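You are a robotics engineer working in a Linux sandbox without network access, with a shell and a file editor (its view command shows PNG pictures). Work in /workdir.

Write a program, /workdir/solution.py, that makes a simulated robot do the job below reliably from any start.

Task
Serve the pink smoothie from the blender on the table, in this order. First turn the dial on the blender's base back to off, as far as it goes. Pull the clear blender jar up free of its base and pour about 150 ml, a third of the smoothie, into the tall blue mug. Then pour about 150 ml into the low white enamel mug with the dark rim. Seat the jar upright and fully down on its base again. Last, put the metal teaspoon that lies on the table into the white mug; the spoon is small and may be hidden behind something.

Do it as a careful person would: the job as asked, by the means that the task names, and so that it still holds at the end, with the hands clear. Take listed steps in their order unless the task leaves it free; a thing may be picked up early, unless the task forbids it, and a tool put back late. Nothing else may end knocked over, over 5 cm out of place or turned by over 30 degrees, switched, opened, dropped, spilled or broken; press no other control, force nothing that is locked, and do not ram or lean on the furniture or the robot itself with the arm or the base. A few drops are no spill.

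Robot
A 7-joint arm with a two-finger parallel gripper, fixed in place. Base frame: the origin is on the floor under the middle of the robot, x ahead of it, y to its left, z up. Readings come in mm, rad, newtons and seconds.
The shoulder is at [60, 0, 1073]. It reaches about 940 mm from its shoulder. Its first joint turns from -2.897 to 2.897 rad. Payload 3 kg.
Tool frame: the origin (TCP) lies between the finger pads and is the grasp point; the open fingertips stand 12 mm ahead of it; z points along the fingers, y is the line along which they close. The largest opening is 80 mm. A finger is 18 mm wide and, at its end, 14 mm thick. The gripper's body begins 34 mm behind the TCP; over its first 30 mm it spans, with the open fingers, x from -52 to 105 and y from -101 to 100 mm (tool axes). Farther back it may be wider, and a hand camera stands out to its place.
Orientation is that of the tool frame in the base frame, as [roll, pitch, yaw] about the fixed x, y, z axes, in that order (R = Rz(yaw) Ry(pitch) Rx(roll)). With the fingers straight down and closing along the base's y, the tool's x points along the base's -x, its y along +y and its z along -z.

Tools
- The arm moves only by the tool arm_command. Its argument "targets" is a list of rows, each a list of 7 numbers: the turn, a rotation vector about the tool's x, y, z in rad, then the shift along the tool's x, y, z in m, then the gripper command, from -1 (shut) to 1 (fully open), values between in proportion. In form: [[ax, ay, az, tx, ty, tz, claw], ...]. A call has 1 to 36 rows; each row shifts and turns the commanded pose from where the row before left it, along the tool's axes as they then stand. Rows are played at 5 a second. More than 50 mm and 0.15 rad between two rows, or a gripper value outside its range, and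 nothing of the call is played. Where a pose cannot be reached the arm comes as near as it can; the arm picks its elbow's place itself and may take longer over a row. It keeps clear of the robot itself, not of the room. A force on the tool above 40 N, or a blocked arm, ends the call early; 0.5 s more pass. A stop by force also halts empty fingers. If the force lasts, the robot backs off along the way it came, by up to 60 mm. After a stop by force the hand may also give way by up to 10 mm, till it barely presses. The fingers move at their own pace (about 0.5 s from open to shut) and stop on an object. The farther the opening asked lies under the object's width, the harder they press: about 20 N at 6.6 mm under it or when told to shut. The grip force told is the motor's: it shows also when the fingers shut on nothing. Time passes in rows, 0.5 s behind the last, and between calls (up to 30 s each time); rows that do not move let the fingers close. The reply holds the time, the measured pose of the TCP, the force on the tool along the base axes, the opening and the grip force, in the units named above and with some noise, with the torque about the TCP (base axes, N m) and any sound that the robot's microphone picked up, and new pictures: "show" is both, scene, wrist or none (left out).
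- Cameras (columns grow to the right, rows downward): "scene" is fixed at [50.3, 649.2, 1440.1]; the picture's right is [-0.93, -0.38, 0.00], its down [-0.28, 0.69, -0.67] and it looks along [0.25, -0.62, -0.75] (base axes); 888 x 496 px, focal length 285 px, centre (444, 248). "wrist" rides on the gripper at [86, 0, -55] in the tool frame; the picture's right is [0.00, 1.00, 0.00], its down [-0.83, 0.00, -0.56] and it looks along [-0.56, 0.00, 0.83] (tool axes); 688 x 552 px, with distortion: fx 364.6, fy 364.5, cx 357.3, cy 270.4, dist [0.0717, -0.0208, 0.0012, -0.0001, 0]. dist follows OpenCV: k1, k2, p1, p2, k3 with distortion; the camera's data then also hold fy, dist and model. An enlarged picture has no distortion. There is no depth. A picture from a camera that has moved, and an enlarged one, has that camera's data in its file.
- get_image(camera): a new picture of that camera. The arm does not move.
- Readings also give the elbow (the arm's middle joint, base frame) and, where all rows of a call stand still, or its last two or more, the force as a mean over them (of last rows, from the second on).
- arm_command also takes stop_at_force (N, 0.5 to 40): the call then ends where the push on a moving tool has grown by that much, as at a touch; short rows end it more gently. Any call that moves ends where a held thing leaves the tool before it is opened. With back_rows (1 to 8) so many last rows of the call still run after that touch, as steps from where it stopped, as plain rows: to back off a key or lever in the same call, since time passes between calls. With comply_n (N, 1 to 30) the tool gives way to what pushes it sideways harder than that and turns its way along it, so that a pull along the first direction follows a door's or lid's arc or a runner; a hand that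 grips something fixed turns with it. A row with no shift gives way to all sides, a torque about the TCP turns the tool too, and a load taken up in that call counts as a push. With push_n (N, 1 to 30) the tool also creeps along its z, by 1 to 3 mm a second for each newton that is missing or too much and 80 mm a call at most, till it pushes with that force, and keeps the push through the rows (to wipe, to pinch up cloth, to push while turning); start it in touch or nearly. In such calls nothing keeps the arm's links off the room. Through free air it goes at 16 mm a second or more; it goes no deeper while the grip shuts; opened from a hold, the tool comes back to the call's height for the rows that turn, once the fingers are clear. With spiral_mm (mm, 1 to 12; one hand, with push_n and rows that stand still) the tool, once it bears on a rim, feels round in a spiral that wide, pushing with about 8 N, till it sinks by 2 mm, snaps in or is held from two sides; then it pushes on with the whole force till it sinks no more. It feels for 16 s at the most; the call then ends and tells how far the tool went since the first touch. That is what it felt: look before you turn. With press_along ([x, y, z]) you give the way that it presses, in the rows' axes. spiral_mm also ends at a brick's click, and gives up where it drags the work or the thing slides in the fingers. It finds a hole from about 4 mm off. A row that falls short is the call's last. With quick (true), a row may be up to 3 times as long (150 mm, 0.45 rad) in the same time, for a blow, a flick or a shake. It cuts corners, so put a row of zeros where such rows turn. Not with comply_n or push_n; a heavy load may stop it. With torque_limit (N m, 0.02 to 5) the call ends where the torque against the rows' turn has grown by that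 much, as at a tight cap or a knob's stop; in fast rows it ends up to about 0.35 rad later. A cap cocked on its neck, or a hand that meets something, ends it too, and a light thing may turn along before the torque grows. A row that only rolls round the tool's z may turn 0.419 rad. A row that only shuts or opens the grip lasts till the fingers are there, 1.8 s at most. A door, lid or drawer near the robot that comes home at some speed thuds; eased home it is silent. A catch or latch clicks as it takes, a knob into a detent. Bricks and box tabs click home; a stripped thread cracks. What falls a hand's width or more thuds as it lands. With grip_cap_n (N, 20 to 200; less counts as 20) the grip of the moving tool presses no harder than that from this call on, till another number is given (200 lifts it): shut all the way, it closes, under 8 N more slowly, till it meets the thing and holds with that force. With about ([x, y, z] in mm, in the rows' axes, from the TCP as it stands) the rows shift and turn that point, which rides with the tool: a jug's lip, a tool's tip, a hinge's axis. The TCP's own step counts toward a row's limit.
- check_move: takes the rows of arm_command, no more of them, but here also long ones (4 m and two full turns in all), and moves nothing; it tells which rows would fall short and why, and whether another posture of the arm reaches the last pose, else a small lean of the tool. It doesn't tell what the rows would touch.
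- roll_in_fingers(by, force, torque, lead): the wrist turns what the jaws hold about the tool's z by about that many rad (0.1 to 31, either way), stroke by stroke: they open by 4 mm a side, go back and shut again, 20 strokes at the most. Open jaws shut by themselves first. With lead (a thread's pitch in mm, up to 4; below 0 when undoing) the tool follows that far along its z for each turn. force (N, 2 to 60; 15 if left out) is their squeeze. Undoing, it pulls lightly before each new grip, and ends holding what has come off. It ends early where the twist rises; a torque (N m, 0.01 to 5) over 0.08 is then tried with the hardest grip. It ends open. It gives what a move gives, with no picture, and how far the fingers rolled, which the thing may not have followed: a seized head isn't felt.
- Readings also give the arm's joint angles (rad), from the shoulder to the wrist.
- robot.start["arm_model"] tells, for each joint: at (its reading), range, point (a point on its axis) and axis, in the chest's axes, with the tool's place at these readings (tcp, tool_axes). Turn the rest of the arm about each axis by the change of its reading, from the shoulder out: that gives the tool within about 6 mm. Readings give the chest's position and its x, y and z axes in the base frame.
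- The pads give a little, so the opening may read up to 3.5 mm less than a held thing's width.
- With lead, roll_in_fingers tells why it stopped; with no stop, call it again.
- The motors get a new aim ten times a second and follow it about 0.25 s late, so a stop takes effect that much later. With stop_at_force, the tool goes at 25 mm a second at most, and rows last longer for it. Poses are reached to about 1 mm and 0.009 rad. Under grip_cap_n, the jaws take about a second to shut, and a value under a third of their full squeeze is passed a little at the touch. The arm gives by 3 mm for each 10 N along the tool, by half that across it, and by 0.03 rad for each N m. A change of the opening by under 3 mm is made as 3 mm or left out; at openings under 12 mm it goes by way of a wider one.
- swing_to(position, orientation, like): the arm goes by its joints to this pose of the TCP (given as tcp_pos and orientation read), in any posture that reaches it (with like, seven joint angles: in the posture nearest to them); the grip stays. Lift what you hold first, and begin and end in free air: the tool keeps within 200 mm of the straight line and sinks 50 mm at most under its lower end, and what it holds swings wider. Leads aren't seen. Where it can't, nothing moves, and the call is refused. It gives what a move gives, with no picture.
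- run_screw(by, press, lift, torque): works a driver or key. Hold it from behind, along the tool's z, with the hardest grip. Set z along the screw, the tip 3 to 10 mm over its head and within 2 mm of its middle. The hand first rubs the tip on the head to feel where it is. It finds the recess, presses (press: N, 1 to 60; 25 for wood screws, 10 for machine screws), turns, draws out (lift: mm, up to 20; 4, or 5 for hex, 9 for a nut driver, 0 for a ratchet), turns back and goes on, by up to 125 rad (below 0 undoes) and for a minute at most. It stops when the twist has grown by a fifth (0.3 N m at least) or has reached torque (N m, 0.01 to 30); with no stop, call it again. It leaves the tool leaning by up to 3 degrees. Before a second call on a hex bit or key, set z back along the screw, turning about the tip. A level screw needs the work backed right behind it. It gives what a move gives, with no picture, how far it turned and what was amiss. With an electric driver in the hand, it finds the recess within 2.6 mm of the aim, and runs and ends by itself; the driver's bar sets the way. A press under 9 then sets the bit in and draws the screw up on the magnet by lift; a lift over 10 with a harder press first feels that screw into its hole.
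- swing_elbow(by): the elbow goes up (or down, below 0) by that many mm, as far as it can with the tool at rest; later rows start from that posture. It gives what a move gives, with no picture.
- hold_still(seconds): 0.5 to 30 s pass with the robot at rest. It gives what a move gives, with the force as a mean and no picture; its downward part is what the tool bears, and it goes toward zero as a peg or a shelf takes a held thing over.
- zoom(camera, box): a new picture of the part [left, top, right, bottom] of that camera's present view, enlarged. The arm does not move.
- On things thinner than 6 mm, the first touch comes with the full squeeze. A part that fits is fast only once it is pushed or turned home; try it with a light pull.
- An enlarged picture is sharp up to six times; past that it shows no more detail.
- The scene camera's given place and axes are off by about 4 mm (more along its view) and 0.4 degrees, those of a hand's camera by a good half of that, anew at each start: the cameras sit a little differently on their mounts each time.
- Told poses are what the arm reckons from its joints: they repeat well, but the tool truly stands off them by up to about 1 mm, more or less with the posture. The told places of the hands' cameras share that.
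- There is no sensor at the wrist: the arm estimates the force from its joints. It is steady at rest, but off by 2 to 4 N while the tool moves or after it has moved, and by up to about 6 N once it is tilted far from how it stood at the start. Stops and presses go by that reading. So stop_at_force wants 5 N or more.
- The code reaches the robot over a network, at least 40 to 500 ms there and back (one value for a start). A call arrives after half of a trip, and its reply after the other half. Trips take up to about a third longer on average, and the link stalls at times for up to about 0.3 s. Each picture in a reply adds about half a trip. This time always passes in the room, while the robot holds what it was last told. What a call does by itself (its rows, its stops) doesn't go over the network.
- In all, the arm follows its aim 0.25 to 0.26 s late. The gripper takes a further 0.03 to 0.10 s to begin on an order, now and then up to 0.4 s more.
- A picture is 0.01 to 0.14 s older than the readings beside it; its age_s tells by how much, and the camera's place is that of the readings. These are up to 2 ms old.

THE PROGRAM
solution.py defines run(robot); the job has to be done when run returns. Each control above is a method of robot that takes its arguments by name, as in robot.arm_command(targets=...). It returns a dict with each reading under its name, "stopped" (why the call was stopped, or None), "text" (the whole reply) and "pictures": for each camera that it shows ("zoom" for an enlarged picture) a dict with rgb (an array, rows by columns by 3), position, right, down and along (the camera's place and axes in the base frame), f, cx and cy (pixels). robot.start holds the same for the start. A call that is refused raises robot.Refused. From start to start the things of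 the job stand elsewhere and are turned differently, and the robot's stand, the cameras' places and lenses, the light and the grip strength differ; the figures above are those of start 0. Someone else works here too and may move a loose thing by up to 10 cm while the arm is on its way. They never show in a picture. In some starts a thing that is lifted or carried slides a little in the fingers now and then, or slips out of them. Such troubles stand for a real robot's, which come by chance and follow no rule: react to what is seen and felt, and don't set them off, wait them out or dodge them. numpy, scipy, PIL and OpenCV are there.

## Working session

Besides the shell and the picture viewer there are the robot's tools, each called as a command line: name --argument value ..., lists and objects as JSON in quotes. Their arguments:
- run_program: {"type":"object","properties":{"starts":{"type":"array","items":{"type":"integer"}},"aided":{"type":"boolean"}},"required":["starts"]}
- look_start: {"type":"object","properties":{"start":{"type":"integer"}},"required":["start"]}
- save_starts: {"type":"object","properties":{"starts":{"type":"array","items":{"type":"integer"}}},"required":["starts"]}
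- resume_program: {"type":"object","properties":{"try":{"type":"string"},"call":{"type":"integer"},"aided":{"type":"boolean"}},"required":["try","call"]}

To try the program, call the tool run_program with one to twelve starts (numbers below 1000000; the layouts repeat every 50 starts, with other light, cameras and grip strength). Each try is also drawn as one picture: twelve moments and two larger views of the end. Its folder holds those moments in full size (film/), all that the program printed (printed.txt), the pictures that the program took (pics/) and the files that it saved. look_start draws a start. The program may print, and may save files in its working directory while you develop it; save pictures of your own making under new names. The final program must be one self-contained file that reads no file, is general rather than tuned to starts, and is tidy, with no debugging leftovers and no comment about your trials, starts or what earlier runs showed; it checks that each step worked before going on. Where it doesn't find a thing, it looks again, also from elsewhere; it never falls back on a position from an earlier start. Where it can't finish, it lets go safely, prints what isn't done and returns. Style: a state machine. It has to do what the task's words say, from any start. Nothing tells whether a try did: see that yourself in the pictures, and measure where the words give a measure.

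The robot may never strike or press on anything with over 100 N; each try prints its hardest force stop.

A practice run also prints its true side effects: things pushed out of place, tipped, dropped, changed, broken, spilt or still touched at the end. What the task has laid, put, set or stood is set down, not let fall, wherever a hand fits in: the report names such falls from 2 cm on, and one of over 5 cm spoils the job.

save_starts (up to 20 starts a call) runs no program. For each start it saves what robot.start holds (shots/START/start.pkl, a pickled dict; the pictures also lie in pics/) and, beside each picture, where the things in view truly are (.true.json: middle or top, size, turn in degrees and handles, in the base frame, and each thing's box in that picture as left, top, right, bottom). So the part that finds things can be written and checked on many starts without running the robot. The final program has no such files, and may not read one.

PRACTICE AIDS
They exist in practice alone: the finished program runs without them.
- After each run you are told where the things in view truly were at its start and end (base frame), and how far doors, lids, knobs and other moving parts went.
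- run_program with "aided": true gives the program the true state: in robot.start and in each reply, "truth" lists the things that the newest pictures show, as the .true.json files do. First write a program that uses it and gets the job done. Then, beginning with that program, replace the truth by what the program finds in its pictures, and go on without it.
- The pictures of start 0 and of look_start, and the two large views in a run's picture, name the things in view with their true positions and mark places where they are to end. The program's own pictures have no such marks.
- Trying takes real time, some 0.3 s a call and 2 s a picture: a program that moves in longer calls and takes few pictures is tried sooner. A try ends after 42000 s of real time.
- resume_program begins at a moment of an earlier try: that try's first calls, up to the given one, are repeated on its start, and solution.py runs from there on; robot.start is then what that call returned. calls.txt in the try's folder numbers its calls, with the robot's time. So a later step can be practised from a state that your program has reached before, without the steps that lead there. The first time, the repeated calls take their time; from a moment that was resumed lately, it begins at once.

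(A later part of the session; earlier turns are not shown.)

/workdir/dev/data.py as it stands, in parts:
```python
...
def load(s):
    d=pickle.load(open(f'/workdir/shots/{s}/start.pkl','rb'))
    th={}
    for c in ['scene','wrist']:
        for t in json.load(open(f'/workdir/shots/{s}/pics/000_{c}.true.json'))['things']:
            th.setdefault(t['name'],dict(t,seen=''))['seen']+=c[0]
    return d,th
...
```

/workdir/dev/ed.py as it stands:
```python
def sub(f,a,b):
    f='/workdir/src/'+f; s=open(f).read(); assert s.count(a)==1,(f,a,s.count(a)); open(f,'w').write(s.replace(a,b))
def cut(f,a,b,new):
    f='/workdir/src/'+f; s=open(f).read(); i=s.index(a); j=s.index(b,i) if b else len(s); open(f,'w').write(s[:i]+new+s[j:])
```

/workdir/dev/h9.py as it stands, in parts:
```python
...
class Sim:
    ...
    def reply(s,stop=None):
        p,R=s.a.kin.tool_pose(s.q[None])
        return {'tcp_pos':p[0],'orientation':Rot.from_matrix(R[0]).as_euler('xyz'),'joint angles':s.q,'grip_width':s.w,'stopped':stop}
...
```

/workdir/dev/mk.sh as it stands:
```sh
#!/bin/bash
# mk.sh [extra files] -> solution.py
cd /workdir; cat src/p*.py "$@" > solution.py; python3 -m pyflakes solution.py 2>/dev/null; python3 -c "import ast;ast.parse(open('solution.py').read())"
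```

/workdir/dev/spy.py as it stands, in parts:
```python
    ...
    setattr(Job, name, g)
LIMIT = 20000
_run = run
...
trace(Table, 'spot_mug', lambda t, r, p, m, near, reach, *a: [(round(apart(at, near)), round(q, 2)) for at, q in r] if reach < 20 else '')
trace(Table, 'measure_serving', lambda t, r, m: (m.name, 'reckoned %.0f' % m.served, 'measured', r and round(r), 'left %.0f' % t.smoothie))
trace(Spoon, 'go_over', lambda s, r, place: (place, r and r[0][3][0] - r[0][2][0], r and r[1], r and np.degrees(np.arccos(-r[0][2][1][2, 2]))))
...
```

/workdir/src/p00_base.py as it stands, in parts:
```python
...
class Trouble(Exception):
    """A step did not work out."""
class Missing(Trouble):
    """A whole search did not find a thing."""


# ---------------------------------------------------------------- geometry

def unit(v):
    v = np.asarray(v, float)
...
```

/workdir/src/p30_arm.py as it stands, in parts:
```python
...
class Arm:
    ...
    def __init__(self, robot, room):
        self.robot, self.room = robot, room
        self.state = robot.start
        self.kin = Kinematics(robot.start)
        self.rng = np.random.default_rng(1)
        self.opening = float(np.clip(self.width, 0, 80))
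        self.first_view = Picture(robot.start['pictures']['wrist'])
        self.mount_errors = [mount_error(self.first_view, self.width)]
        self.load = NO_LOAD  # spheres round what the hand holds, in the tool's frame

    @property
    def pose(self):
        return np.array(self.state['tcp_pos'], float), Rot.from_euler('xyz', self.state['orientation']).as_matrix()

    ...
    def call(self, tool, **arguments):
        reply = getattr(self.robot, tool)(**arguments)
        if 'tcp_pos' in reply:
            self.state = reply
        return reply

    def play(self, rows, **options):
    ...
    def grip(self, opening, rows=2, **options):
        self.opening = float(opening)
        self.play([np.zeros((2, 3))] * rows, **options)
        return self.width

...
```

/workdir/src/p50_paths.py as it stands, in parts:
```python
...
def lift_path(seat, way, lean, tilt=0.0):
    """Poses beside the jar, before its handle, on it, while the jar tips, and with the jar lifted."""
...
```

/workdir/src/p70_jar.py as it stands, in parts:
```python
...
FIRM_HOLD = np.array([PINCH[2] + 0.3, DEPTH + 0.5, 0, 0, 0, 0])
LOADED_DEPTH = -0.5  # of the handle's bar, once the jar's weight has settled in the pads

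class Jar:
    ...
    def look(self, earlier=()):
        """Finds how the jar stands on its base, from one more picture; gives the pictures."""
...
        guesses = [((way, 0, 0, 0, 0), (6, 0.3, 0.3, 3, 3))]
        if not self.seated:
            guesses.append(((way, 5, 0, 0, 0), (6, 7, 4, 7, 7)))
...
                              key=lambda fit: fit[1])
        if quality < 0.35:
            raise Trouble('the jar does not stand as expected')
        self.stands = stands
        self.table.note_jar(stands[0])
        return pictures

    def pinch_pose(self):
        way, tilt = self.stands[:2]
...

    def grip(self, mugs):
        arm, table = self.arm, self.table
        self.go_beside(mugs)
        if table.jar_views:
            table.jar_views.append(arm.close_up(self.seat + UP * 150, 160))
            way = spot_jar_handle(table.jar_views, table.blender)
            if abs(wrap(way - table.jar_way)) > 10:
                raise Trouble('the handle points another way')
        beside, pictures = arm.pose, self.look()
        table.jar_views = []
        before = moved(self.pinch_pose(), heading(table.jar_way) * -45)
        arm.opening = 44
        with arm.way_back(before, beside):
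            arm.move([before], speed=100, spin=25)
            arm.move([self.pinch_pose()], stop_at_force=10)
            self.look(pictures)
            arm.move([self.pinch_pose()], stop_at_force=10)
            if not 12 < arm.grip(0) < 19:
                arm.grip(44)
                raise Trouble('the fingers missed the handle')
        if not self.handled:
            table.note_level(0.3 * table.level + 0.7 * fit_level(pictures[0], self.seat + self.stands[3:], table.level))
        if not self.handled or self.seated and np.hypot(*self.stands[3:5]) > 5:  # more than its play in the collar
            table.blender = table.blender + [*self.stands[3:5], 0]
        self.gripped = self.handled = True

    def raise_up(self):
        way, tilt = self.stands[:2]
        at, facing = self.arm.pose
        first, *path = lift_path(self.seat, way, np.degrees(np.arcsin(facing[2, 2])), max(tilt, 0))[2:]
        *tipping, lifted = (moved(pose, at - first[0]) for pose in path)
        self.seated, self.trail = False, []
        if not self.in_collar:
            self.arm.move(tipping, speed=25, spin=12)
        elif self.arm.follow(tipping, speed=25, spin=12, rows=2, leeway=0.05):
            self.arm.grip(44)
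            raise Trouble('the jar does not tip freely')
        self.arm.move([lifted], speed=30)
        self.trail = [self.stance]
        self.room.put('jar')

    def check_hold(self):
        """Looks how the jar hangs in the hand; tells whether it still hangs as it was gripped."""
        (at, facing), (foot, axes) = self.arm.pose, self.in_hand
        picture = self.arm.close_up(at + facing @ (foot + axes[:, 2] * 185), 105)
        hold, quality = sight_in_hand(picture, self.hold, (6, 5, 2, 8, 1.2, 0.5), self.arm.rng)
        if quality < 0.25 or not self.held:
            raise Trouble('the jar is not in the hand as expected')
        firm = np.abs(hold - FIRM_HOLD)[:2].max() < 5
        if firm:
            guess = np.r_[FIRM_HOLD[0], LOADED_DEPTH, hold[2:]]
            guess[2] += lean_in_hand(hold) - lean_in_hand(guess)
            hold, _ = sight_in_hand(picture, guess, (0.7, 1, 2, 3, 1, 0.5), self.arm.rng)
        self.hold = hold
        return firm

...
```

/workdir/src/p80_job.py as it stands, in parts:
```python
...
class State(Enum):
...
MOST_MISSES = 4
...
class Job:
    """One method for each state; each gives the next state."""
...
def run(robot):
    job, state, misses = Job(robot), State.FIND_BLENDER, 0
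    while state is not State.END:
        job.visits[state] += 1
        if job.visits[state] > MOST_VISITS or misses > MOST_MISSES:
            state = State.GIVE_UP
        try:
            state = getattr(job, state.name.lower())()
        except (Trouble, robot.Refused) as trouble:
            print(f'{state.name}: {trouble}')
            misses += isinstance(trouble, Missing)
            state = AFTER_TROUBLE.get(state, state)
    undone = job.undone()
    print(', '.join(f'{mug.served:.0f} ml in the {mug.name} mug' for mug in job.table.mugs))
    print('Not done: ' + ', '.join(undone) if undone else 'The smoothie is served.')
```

```bash
cd /workdir; dev/py.sh - <<'E'
from ed import *
sub('p00_base.py','''    """A whole search did not find a thing."""
''','''    """A whole search did not find a thing."""


class Spoilt(Trouble):
    """What went wrong cannot be mended."""
''')
sub('p30_arm.py',"""in the tool's frame

    @property
    def pose""","""in the tool's frame
        self.heard_fall = False

    @property
    def pose""")
sub('p30_arm.py',"""            self.state = reply
""","""            self.state = reply
        self.heard_fall |= 'thud' in reply['text']
""")
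sub('p70_jar.py',"""            raise Trouble('the jar does not stand as expected')
""","""            self.mind_fall()
            raise Missing('the jar does not stand as expected')
""")
sub('p70_jar.py',"""    def pinch_pose(self):
""","""    def mind_fall(self):
        if self.arm.heard_fall and not self.held:
            self.gripped = False
            raise Spoilt('the jar has fallen')

    def pinch_pose(self):
""")
sub('p70_jar.py',"""        self.arm.grip(44)
        path = lift_path(self.seat, self.table.jar_way""","""        self.arm.grip(44)
        self.mind_fall()
        path = lift_path(self.seat, self.table.jar_way""")
sub('p70_jar.py',"""        self.gripped = self.handled = True
""","""        self.gripped, self.handled, arm.heard_fall = True, True, False
""")
sub('p70_jar.py',"firm = np.abs(hold - FIRM_HOLD)[:2].max() < 5","firm = np.abs(hold[:2] - LOADED_PINCH).max() < 4.5")
sub('p70_jar.py',"guess = np.r_[FIRM_HOLD[0], LOADED_DEPTH, hold[2:]]","guess = np.r_[LOADED_PINCH, hold[2:]]")
sub('p70_jar.py',"LOADED_DEPTH = -0.5  # of the handle's bar, once the jar's weight has settled in the pads","LOADED_PINCH = FIRM_HOLD[0], -0.5  # its height and depth, once the jar's weight has settled in the pads")
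sub('p80_job.py',"    job, state, misses = Job(robot), State.FIND_BLENDER, 0\n","    job, state, troubles = Job(robot), State.FIND_BLENDER, Counter()\n")
sub('p80_job.py',"or misses > MOST_MISSES:","or troubles[Missing] > MOST_MISSES or troubles[Spoilt]:")
sub('p80_job.py',"            misses += isinstance(trouble, Missing)\n","            troubles[type(trouble)] += 1\n")
E
awk 'length>120{print FILENAME": "FNR}' src/*.py; sed -i 's/^LIMIT = 20000/LIMIT = 11000/' dev/spy.py; dev/mk.sh dev/spy.py; cp -r src keep/src_049; python3 - <<'E'
import pickle
s=pickle.load(open('/workdir/shots/8007/start.pkl','rb')); print([k for k in s]); print(type(s['text']))
E
grep -n "\['text'\]" dev/spy.py | head -3
```

```text
['stopped', 'text', 'clock', 'tcp_pos', 'orientation', 'wrist_force', 'ft_torque', 'grip_width', 'finger_force', 'joint angles', 'elbow', 'chest position', 'chest axes', 'pictures', 'arm_model']
<class 'str'>
30:                o += ''.join(' | ' + l[:110] for l in r['text'].split('\n') if any(w in l for w in ('sound', 'heard', 'short', 'click')))
```

run_program --starts '[9003,9005,9007,9008,9012,9015,9016,9018,9020,9026,9027,9033]'

```text
start 9003: the program ran to its end; ended at 419 s after 188 calls; force stops 0; side effects: none; picture: runs/049_start9003/film.png
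truly, at the start (base frame, mm): blender dial middle [502.0, 363.0, 821.0], turned to 60.0 degrees (shut 0.0, open 60.0); blender jar middle [476.0, 448.0, 1006.0], turned 8.0 degrees; tall mug middle [513.0, 234.0, 823.0], turned 73.0 degrees; enamel mug middle [269.0, 417.0, 800.0], turned -4.0 degrees; coffee spoon middle [288.0, 240.0, 767.0], turned 35.0 degrees; casserole lid middle [535.0, -35.0, 919.0], turned 0.0 degrees; glass casserole middle [535.0, -35.0, 828.0], turned 0.0 degrees; ribbed baking dish middle [540.0, -55.0, 799.0], turned 2.0 degrees; slotted wooden block middle [732.0, -80.0, 852.0], turned -1.0 degrees; small pot lid middle [785.0, 125.0, 893.0], turned 0.0 degrees
truly, at the end (base frame, mm): blender jar middle [476.0, 449.0, 1006.0], turned 8.0 degrees; enamel mug middle [269.0, 417.0, 800.0], turned -4.0 degrees; coffee spoon middle [254.0, 440.0, 820.0], turned -90.0 degrees; cordless blender middle [490.0, 450.0, 838.0], turned 8.0 degrees; blender lid middle [485.0, 660.0, 777.0], turned 0.0 degrees
truly, parts that move: blender dial turns from 0 (shut) to 60 (open) degrees: 60 at the start, -0 to 60 on the way, 0 at the end

start 9005: the program ran to its end; ended at 285 s after 149 calls; force stops 0; side effects: none; picture: runs/049_start9005/film.png
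truly, at the start (base frame, mm): blender dial middle [502.0, 463.0, 821.0], turned to 60.0 degrees (shut 0.0, open 60.0); blender jar middle [476.0, 548.0, 1006.0], turned 8.0 degrees; tall mug middle [284.0, 317.0, 823.0], turned 4.0 degrees; enamel mug middle [264.0, 678.0, 800.0], turned -72.0 degrees; coffee spoon middle [264.0, 528.0, 767.0], turned -48.0 degrees
truly, at the end (base frame, mm): blender dial middle [502.0, 463.0, 821.0], turned to 0.0 degrees (shut 0.0, open 60.0); blender jar middle [476.0, 550.0, 1006.0], turned 9.0 degrees; tall mug middle [284.0, 317.0, 823.0], turned 4.0 degrees; enamel mug middle [264.0, 678.0, 800.0], turned -72.0 degrees; blender seat top [490.0, 550.0, 895.0], turned 8.0 degrees; coffee spoon middle [279.0, 694.0, 819.0], turned 175.0 degrees; cordless blender middle [490.0, 550.0, 838.0], turned 8.0 degrees; blender lid middle [485.0, 760.0, 777.0], turned 0.0 degrees
truly, parts that move: blender dial turns from 0 (shut) to 60 (open) degrees: 60 at the start, -0 to 60 on the way, 0 at the end

start 9007: the program ran to its end; ended at 358 s after 170 calls; force stops 0; side effects: none; picture: runs/049_start9007/film.png
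truly, at the start (base frame, mm): blender dial middle [413.0, -452.0, 821.0], turned to 60.0 degrees (shut 0.0, open 60.0); blender jar middle [498.0, -426.0, 1006.0], turned -82.0 degrees; tall mug middle [246.0, -484.0, 823.0], turned -9.0 degrees; enamel mug middle [781.0, -258.0, 800.0], turned -41.0 degrees; blender seat top [500.0, -440.0, 895.0], turned -82.0 degrees; coffee spoon middle [438.0, -213.0, 767.0], turned -173.0 degrees; casserole lid middle [15.0, -485.0, 919.0], turned -90.0 degrees; glass casserole middle [15.0, -485.0, 828.0], turned -90.0 degrees; small pot lid middle [175.0, -735.0, 893.0], turned -90.0 degrees; ribbed baking dish middle [-5.0, -490.0, 799.0], turned -88.0 degrees; slotted wooden block middle [-30.0, -682.0, 852.0], turned -91.0 degrees; steel pot middle [175.0, -735.0, 817.0], turned -90.0 degrees; red cap middle [300.0, -822.0, 935.0], turned -90.0 degrees; clear food tub middle [322.0, -703.0, 820.0], turned -90.0 degrees
truly, at the end (base frame, mm): blender jar middle [499.0, -426.0, 1006.0], turned -81.0 degrees; enamel mug middle [781.0, -258.0, 800.0], turned -41.0 degrees; coffee spoon middle [786.0, -251.0, 817.0], turned 179.0 degrees; blender lid middle [710.0, -435.0, 777.0], turned -90.0 degrees; cordless blender middle [500.0, -440.0, 838.0], turned -82.0 degrees; white cap middle [715.0, -635.0, 1029.0], turned -70.0 degrees
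truly, parts that move: blender dial turns from 0 (shut) to 60 (open) degrees: 60 at the start, -0 to 60 on the way, 0 at the end

start 9008: the program ran to its end; ended at 388 s after 186 calls; force stops 0; side effects: none; picture: runs/049_start9008/film.png
truly, at the start (base frame, mm): blender dial middle [502.0, 363.0, 821.0], turned to 60.0 degrees (shut 0.0, open 60.0); blender jar middle [476.0, 448.0, 1006.0], turned 8.0 degrees; tall mug middle [294.0, 266.0, 823.0], turned 114.0 degrees; enamel mug middle [329.0, 714.0, 800.0], turned -97.0 degrees; coffee spoon middle [249.0, 436.0, 767.0], turned -68.0 degrees; casserole lid middle [535.0, -35.0, 919.0], turned 0.0 degrees; cordless blender middle [490.0, 450.0, 838.0], turned 8.0 degrees; lid middle [765.0, 465.0, 988.0], turned 50.0 degrees; glass casserole middle [535.0, -35.0, 828.0], turned 0.0 degrees
truly, at the end (base frame, mm): blender dial middle [502.0, 363.0, 821.0], turned to 0.0 degrees (shut 0.0, open 60.0); blender jar middle [476.0, 448.0, 1006.0], turned 9.0 degrees; tall mug middle [296.0, 267.0, 823.0], turned 110.0 degrees; enamel mug middle [329.0, 714.0, 800.0], turned -97.0 degrees; coffee spoon middle [348.0, 739.0, 819.0], turned -150.0 degrees; blender lid middle [485.0, 660.0, 777.0], turned 0.0 degrees; white cap middle [685.0, 665.0, 1029.0], turned 20.0 degrees; cordless blender middle [490.0, 450.0, 838.0], turned 8.0 degrees; gallon jug middle [680.0, 677.0, 891.0], turned 20.0 degrees
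truly, parts that move: blender dial turns from 0 (shut) to 60 (open) degrees: 60 at the start, -0 to 60 on the way, 0 at the end

start 9012: the program ran to its end; ended at 334 s after 152 calls; force stops 0; side effects: none; picture: runs/049_start9012/film.png
truly, at the start (base frame, mm): blender dial middle [363.0, -502.0, 821.0], turned to 60.0 degrees (shut 0.0, open 60.0); blender jar middle [448.0, -476.0, 1006.0], turned -82.0 degrees; tall mug middle [268.0, -284.0, 823.0], turned -66.0 degrees; enamel mug middle [535.0, -269.0, 800.0], turned 38.0 degrees; coffee spoon middle [400.0, -290.0, 767.0], turned -90.0 degrees; casserole lid middle [-35.0, -535.0, 919.0], turned -90.0 degrees; clear wrap middle [50.0, -336.0, 763.0], its own corners [[-50.0, -254.0, 760.0], [-68.0, -387.0, 761.0], [149.0, -419.0, 760.0], [168.0, -284.0, 762.0]], 97% lying open; glass casserole middle [-35.0, -535.0, 828.0], turned -90.0 degrees; ribbed baking dish middle [-55.0, -540.0, 799.0], turned -88.0 degrees
truly, at the end (base frame, mm): blender dial middle [363.0, -502.0, 821.0], turned to 0.0 degrees (shut 0.0, open 60.0); blender jar middle [450.0, -473.0, 1006.0], turned -83.0 degrees; tall mug middle [268.0, -284.0, 823.0], turned -66.0 degrees; enamel mug middle [535.0, -269.0, 800.0], turned 38.0 degrees; coffee spoon middle [534.0, -297.0, 820.0], turned 115.0 degrees; cordless blender middle [450.0, -490.0, 838.0], turned -82.0 degrees; blender lid middle [660.0, -485.0, 777.0], turned -90.0 degrees; gallon jug middle [677.0, -680.0, 891.0], turned -70.0 degrees
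truly, parts that move: blender dial turns from 0 (shut) to 60 (open) degrees: 60 at the start, -0 to 60 on the way, 0 at the end

start 9015: the program ran to its end; ended at 346 s after 202 calls; force stops 0; side effects: none; picture: runs/049_start9015/film.png
truly, at the start (base frame, mm): blender dial middle [502.0, 363.0, 821.0], turned to 60.0 degrees (shut 0.0, open 60.0); blender jar middle [476.0, 448.0, 1006.0], turned 8.0 degrees; tall mug middle [285.0, 261.0, 823.0], turned 5.0 degrees; enamel mug middle [346.0, 662.0, 800.0], turned 90.0 degrees; blender seat top [490.0, 450.0, 895.0], turned 8.0 degrees; coffee spoon middle [384.0, 256.0, 767.0], turned -98.0 degrees
truly, at the end (base frame, mm): blender dial middle [502.0, 363.0, 821.0], turned to 0.0 degrees (shut 0.0, open 60.0); blender jar middle [478.0, 449.0, 1006.0], turned 7.0 degrees; tall mug middle [288.0, 262.0, 823.0], turned 7.0 degrees; enamel mug middle [346.0, 662.0, 800.0], turned 90.0 degrees; blender seat top [490.0, 450.0, 895.0], turned 8.0 degrees; coffee spoon middle [355.0, 661.0, 818.0], turned -118.0 degrees; blender lid middle [485.0, 660.0, 777.0], turned 0.0 degrees; cordless blender middle [490.0, 450.0, 838.0], turned 8.0 degrees; white cap middle [685.0, 665.0, 1029.0], turned 20.0 degrees; gallon jug middle [680.0, 677.0, 891.0], turned 20.0 degrees
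truly, parts that move: blender dial turns from 0 (shut) to 60 (open) degrees: 60 at the start, -0 to 60 on the way, 0 at the end

start 9016: the program ran to its end; ended at 468 s after 226 calls; force stops 0; side effects: none; picture: runs/049_start9016/film.png
truly, at the start (base frame, mm): blender dial middle [363.0, -502.0, 821.0], turned to 60.0 degrees (shut 0.0, open 60.0); blender jar middle [448.0, -476.0, 1006.0], turned -82.0 degrees; tall mug middle [281.0, -469.0, 823.0], turned -67.0 degrees; enamel mug middle [665.0, -309.0, 800.0], turned -113.0 degrees; coffee spoon middle [374.0, -311.0, 767.0], turned -164.0 degrees
truly, at the end (base frame, mm): blender dial middle [363.0, -502.0, 821.0], turned to 0.0 degrees (shut 0.0, open 60.0); blender jar middle [447.0, -476.0, 1006.0], turned -82.0 degrees; tall mug middle [281.0, -469.0, 823.0], turned -65.0 degrees; enamel mug middle [665.0, -309.0, 800.0], turned -113.0 degrees; blender seat top [450.0, -490.0, 895.0], turned -82.0 degrees; coffee spoon middle [688.0, -305.0, 819.0], turned 150.0 degrees; blender lid middle [660.0, -485.0, 777.0], turned -90.0 degrees; white cap middle [665.0, -685.0, 1029.0], turned -70.0 degrees; cordless blender middle [450.0, -490.0, 838.0], turned -82.0 degrees; gallon jug middle [677.0, -681.0, 891.0], turned -70.0 degrees
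truly, parts that move: blender dial turns from 0 (shut) to 60 (open) degrees: 60 at the start, -0 to 60 on the way, 0 at the end

start 9018: the program ran to its end; ended at 329 s after 151 calls; force stops 0; side effects: none; picture: runs/049_start9018/film.png
truly, at the start (base frame, mm): blender dial middle [363.0, -502.0, 821.0], turned to 60.0 degrees (shut 0.0, open 60.0); blender jar middle [448.0, -476.0, 1006.0], turned -82.0 degrees; tall mug middle [241.0, -276.0, 823.0], turned -89.0 degrees; enamel mug middle [678.0, -289.0, 800.0], turned -178.0 degrees; coffee spoon middle [420.0, -278.0, 767.0], turned -65.0 degrees
truly, at the end (base frame, mm): blender dial middle [363.0, -502.0, 821.0], turned to 0.0 degrees (shut 0.0, open 60.0); blender jar middle [450.0, -475.0, 1006.0], turned -83.0 degrees; tall mug middle [241.0, -276.0, 823.0], turned -89.0 degrees; enamel mug middle [678.0, -289.0, 800.0], turned -178.0 degrees; blender seat top [450.0, -490.0, 895.0], turned -82.0 degrees; coffee spoon middle [696.0, -268.0, 819.0], turned -90.0 degrees; blender lid middle [660.0, -485.0, 777.0], turned -90.0 degrees; cordless blender middle [450.0, -490.0, 838.0], turned -82.0 degrees
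truly, parts that move: blender dial turns from 0 (shut) to 60 (open) degrees: 60 at the start, -0 to 60 on the way, 0 at the end

start 9020: the program ran to its end; ended at 320 s after 152 calls; force stops 0; side effects: none; picture: runs/049_start9020/film.png
truly, at the start (base frame, mm): blender dial middle [502.0, 413.0, 821.0], turned to 60.0 degrees (shut 0.0, open 60.0); blender jar middle [476.0, 498.0, 1006.0], turned 8.0 degrees; tall mug middle [286.0, 337.0, 823.0], turned -76.0 degrees; enamel mug middle [286.0, 817.0, 800.0], turned -133.0 degrees; blender seat top [490.0, 500.0, 895.0], turned 8.0 degrees; coffee spoon middle [319.0, 540.0, 767.0], turned 83.0 degrees
truly, at the end (base frame, mm): blender dial middle [502.0, 413.0, 821.0], turned to 0.0 degrees (shut 0.0, open 60.0); blender jar middle [477.0, 499.0, 1006.0], turned 8.0 degrees; tall mug middle [286.0, 337.0, 823.0], turned -76.0 degrees; enamel mug middle [286.0, 817.0, 800.0], turned -133.0 degrees; blender seat top [490.0, 500.0, 895.0], turned 8.0 degrees; coffee spoon middle [297.0, 848.0, 819.0], turned -90.0 degrees; blender lid middle [485.0, 710.0, 777.0], turned 0.0 degrees; cordless blender middle [490.0, 500.0, 838.0], turned 8.0 degrees; white cap middle [685.0, 715.0, 1029.0], turned 20.0 degrees
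truly, parts that move: blender dial turns from 0 (shut) to 60 (open) degrees: 60 at the start, -0 to 60 on the way, 0 at the end

start 9026: the program ran to its end; ended at 336 s after 172 calls; force stops 0; side effects: none; picture: runs/049_start9026/film.png
truly, at the start (base frame, mm): blender dial middle [502.0, 463.0, 821.0], turned to 60.0 degrees (shut 0.0, open 60.0); blender jar middle [476.0, 548.0, 1006.0], turned 8.0 degrees; tall mug middle [423.0, 344.0, 823.0], turned -100.0 degrees; enamel mug middle [270.0, 662.0, 800.0], turned -94.0 degrees; coffee spoon middle [320.0, 506.0, 767.0], turned 89.0 degrees
truly, at the end (base frame, mm): blender dial middle [502.0, 463.0, 821.0], turned to 0.0 degrees (shut 0.0, open 60.0); blender jar middle [476.0, 550.0, 1006.0], turned 8.0 degrees; tall mug middle [424.0, 345.0, 823.0], turned -104.0 degrees; enamel mug middle [270.0, 662.0, 800.0], turned -94.0 degrees; coffee spoon middle [288.0, 668.0, 819.0], turned 149.0 degrees; cordless blender middle [490.0, 550.0, 838.0], turned 8.0 degrees; blender lid middle [485.0, 760.0, 777.0], turned 0.0 degrees
truly, parts that move: blender dial turns from 0 (shut) to 60 (open) degrees: 60 at the start, -0 to 60 on the way, 0 at the end

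start 9027: the program ran to its end; ended at 251 s after 139 calls; force stops 0; side effects: none; picture: runs/049_start9027/film.png
truly, at the start (base frame, mm): blender dial middle [502.0, 363.0, 821.0], turned to 60.0 degrees (shut 0.0, open 60.0); blender jar middle [476.0, 448.0, 1006.0], turned 8.0 degrees; tall mug middle [276.0, 269.0, 823.0], turned 164.0 degrees; enamel mug middle [322.0, 649.0, 800.0], turned -156.0 degrees; coffee spoon middle [277.0, 425.0, 767.0], turned -111.0 degrees
truly, at the end (base frame, mm): blender dial middle [502.0, 363.0, 821.0], turned to 0.0 degrees (shut 0.0, open 60.0); blender jar middle [477.0, 450.0, 1006.0], turned 6.0 degrees; tall mug middle [276.0, 269.0, 823.0], turned 164.0 degrees; enamel mug middle [322.0, 649.0, 800.0], turned -156.0 degrees; coffee spoon middle [351.0, 647.0, 818.0], turned 150.0 degrees; blender lid middle [485.0, 660.0, 777.0], turned 0.0 degrees; cordless blender middle [490.0, 450.0, 838.0], turned 8.0 degrees; white cap middle [685.0, 665.0, 1029.0], turned 20.0 degrees; gallon jug middle [680.0, 677.0, 891.0], turned 20.0 degrees
truly, parts that move: blender dial turns from 0 (shut) to 60 (open) degrees: 60 at the start, -0 to 60 on the way, 0 at the end

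start 9033: the program ran to its end; ended at 321 s after 152 calls; force stops 0; side effects: none; picture: runs/049_start9033/film.png
truly, at the start (base frame, mm): blender dial middle [502.0, 363.0, 821.0], turned to 60.0 degrees (shut 0.0, open 60.0); blender jar middle [476.0, 448.0, 1006.0], turned 8.0 degrees; tall mug middle [270.0, 298.0, 823.0], turned 153.0 degrees; enamel mug middle [292.0, 740.0, 800.0], turned 29.0 degrees; coffee spoon middle [278.0, 419.0, 767.0], turned -16.0 degrees
truly, at the end (base frame, mm): blender dial middle [502.0, 363.0, 821.0], turned to 0.0 degrees (shut 0.0, open 60.0); blender jar middle [476.0, 450.0, 1006.0], turned 8.0 degrees; tall mug middle [270.0, 298.0, 823.0], turned 153.0 degrees; enamel mug middle [292.0, 740.0, 800.0], turned 29.0 degrees; coffee spoon middle [281.0, 752.0, 818.0], turned -91.0 degrees; blender lid middle [485.0, 660.0, 777.0], turned 0.0 degrees; cordless blender middle [490.0, 450.0, 838.0], turned 8.0 degrees
truly, parts that move: blender dial turns from 0 (shut) to 60 (open) degrees: 60 at the start, -0 to 60 on the way, 0 at the end
```

```bash
cd /workdir; for s in runs/049_start*; do echo "${s#runs/049_start} $(grep -hE "peek_into \(|measure_serving \(" $s/log.txt | sed "s/, array.*//; s/, 'left.*//; s/   > //; s/peek_into (/P/; s/measure_serving (/M/; s/[',]//g; s/reckoned //; s/peeked //; s/measured //" | tr '\n' '|') $(tail -1 $s/log.txt)"; done; grep -H -E "^[A-Z_]+:" runs/049_start*/log.txt | sed 's/runs.049_start//' | cut -c1-170; for s in runs/049_start*; do grep -o "real[0-9]*" $s/log.txt | tail -1; done | tr '\n' ' '
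```

```text
9003 Pblue 143 149|Pwhite 152 145|Mblue 149 148|Mwhite 145 149| The smoothie is served.
9005 Pblue 154 156|Pwhite 154 159|Mblue 156 147|Mwhite 159 161| The smoothie is served.
9007 Pblue 143 154|Pwhite 154 145|Mblue 154 148|Mwhite 145 145| The smoothie is served.
9008 Pblue 152 159|Pwhite 140 134|Pwhite 146 155|Mblue 159 157|Mwhite 155 161| The smoothie is served.
9012 Pblue 134 133|Pblue 154 159|Pwhite 156 142|Mblue 159 162|Mwhite 142 147| The smoothie is served.
9015 Pblue 137 142|Pwhite 143 122|Pwhite 148 160|Mblue 142 133|Mwhite 160 168| The smoothie is served.
9016 Pblue 129 133|Pblue 146 152|Pwhite 148 135|Pwhite 145 149|Mblue 152 158|Mwhite 149 152| The smoothie is served.
9018 Pblue 149 153|Pwhite 153 143|Mblue 153 152|Mwhite 143 149| The smoothie is served.
9020 Pblue 152 157|Pwhite 154 156|Mblue 157 160|Mwhite 156 160| The smoothie is served.
9026 Pblue 147 158|Pwhite 148 141|Mblue 158 152|Mwhite 141 146| The smoothie is served.
9027 Pblue 152 163|Pwhite 147 147|Mblue 163 160|Mwhite 147 151| The smoothie is served.
9033 Pblue 132 147|Pwhite 146 131|Pwhite 148 155|Mblue 147 144|Mwhite 155 155| The smoothie is served.
9003/log.txt:PICK_SPOON: the arm fell short
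real7594 real6134 real7351 real7870 real8264 real7548 real8476 real7147 real6973 real6982 real6757 real7662 
```

```bash
cd /workdir; diff -u keep/src_040/p70_jar.py src/p70_jar.py | grep -v "^ " | cut -c1-125 | grep "^+" ; diff -u keep/src_040/p80_job.py src/p80_job.py | grep "^+" | cut -c1-125; dev/mk.sh; wc -l solution.py; grep -nE "open\(|truth|pickle|print\(|start_no|TODO|import " solution.py; grep -n "def way_back" -A8 solution.py | head -12
```

```text
+++ src/p70_jar.py	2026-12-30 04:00:32.812942922 +0000
+LOADED_PINCH = FIRM_HOLD[0], -0.5  # its height and depth, once the jar's weight has settled in the pads
+        self.gripped, self.handled = False, False
+        return self.gripped and 9 < self.arm.width < 25
+    def seat(self):
+        """The place of its foot when it is fully down."""
+    def room_on(self, routes, postures, ignore=()):
+        """The room left when it is carried through some lists of stances, for each posture and each list."""
+        paths = [[holding(carried(stance), self.in_hand) for stance in route] for route in routes]
+        with self.room.without('jar'), self.arm.loaded(in_tool(JAR_SKIN, self.in_hand)):
+            which = np.tile(np.arange(len(paths)), len(postures))
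+            margin, _ = self.arm.rehearse(np.repeat(postures, len(paths), 0), paths, which, ignore)
+        return margin.reshape(len(postures), -1)
+
+        routes = [[start, *pour_stances(mug, way, onset, last)] for way in ways]
+        routes = [stances_through(route[:2], 5) + stances_through(route[1:], 2) for route in routes]
+        return self.room_on(routes, postures, (mug.name,))
+        paths = [lift_path(self.seat, way, lean) for lean in leans]
+        pictures, way = [*earlier, self.arm.close_up(self.seat + UP * 150, 130)], self.table.jar_way
+        stands, quality = max((sight_on_base(pictures, self.seat, *guess, self.arm.rng) for guess in guesses),
+            self.mind_fall()
+            raise Missing('the jar does not stand as expected')
+    def mind_fall(self):
+        if self.arm.heard_fall and not self.held:
+            self.gripped = False
+            raise Spoilt('the jar has fallen')
+
+        return pinching(jar_on_base(self.seat, self.stands), PINCH, way, min(self.lean, 46 - tilt))
+            table.jar_views.append(arm.close_up(self.seat + UP * 150, 160))
+        if not self.handled:
+            table.note_level(0.3 * table.level + 0.7 * fit_level(pictures[0], self.seat + self.stands[3:], table.level))
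+        if not self.handled or self.seated and np.hypot(*self.stands[3:5]) > 5:  # more than its play in the collar
+            table.blender = table.blender + [*self.stands[3:5], 0]
+        self.gripped, self.handled, arm.heard_fall = True, True, False
+        if not self.in_collar:
+            self.arm.move(tipping, speed=25, spin=12)
+        elif self.arm.follow(tipping, speed=25, spin=12, rows=2, leeway=0.05):
+            self.arm.grip(44)
+            raise Trouble('the jar does not tip freely')
+        firm = np.abs(hold[:2] - LOADED_PINCH).max() < 4.5
+            guess = np.r_[LOADED_PINCH, hold[2:]]
+    def stop_flow(self):
+
+    def carry_back(self):
+        self.stop_flow()
+    def pour(self, mug, amount):
+        """Pours some ml into a mug, and ends high over it."""
+        onset, last = (tilt_that_keeps(self.table.smoothie - poured) for poured in (0, amount))
+        self.stop_flow()
+        self.carry([high])
+        mug.pours += 1
+        poured = max(self.table.smoothie - kept_at(self.stance[4]), 0)
+    def peek_into(self, mug):
+        """The ml in a mug, as seen past the jar in the hand; None if there is no room for that or it is unclear."""
+        start = self.stance
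+        tilt = min(lean_in_hand(self.hold) + 14, tilt_that_keeps(self.table.smoothie) - 9)
+        peeks = [peek_stance(mug, self.in_hand, start[3] + swerve, tilt, side)
+                 for swerve, side in product(range(-50, 51, 10), (1, -1))]
+        routes = [stances_through([start, stance], 4) for stance, _ in peeks]
+        margin = self.room_on(routes, self.arm.joints[None])[0]
+        margin *= [self.room.in_sight(eye, mug.top, (mug.name,), 40) for _, eye in peeks]
+        if margin.max() < 10:
+            return None
+        detour = np.array([apart(holding(carried(stance), self.in_hand)[0], self.arm.pose[0]) for stance, _ in peeks])
+        self.carry([peeks[np.argmax(np.minimum(margin, 35) - 0.02 * detour)][0]], speed=100, spin=20)
+        return self.table.read_serving(mug)
+
+        self.mind_fall()
+        before, beside = moved(self.arm.pose, heading(way) * -50), lift_path(self.seat, way, 0)[0]
+++ src/p80_job.py	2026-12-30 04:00:32.813223402 +0000
+    CHECK_POUR = auto()
+    State.CHECK_POUR: State.SEAT_JAR,
+        return [mug for mug in self.table.mugs if mug.thirsty]
+            stopped = arm.follow([over_goal], stop_at_force=9)
+            if stopped:
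+                if arm.width > 2.5:
+                    arm.follow([lifted, pinch], speed=60, spin=20)
+                raise Trouble(stopped)
+        mug = self.thirsty[0]
+        share = 1 if self.table.blue.pours else 0.94  # the first pour is the least sure, and can only be topped up
+        self.jar.pour(mug, share * SERVING - mug.served)
+        return State.CHECK_POUR
+
+    def check_pour(self):
+        mug = self.thirsty[0]
+        measured = self.jar.peek_into(mug)
+        if measured is not None and abs(measured - mug.served) < SERVING / 3:
+            mug.served = measured
+        mug.thirsty = mug.served < 0.9 * SERVING and mug.pours < 2
+        self.jar.carry_back()
+                mug.served, mug.thirsty = measured, measured < 0.75 * SERVING
+    job, state, troubles = Job(robot), State.FIND_BLENDER, Counter()
+        if job.visits[state] > MOST_VISITS or troubles[Missing] > MOST_MISSES or troubles[Spoilt]:
+            troubles[type(trouble)] += 1
2296 solution.py
6:import warnings
7:from collections import Counter
8:from contextlib import contextmanager, nullcontext, suppress
9:from dataclasses import dataclass, replace
10:from enum import Enum, auto
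11:from itertools import chain, product
13:import cv2
14:import numpy as np
15:from scipy.optimize import brentq, minimize
16:from scipy.spatial.transform import Rotation as Rot
2291:            print(f'{state.name}: {trouble}')
2295:    print(', '.join(f'{mug.served:.0f} ml in the {mug.name} mug' for mug in job.table.mugs))
2296:    print('Not done: ' + ', '.join(undone) if undone else 'The smoothie is served.')
415:    def way_back(self, *poses):
416-        """Backs out through these poses if there is trouble."""
417-        try:
418-            yield
419-        except Trouble:
420-            self.follow(poses, speed=60, spin=20)
421-            raise
422-
423-    def grip(self, opening, rows=2, **options):
```

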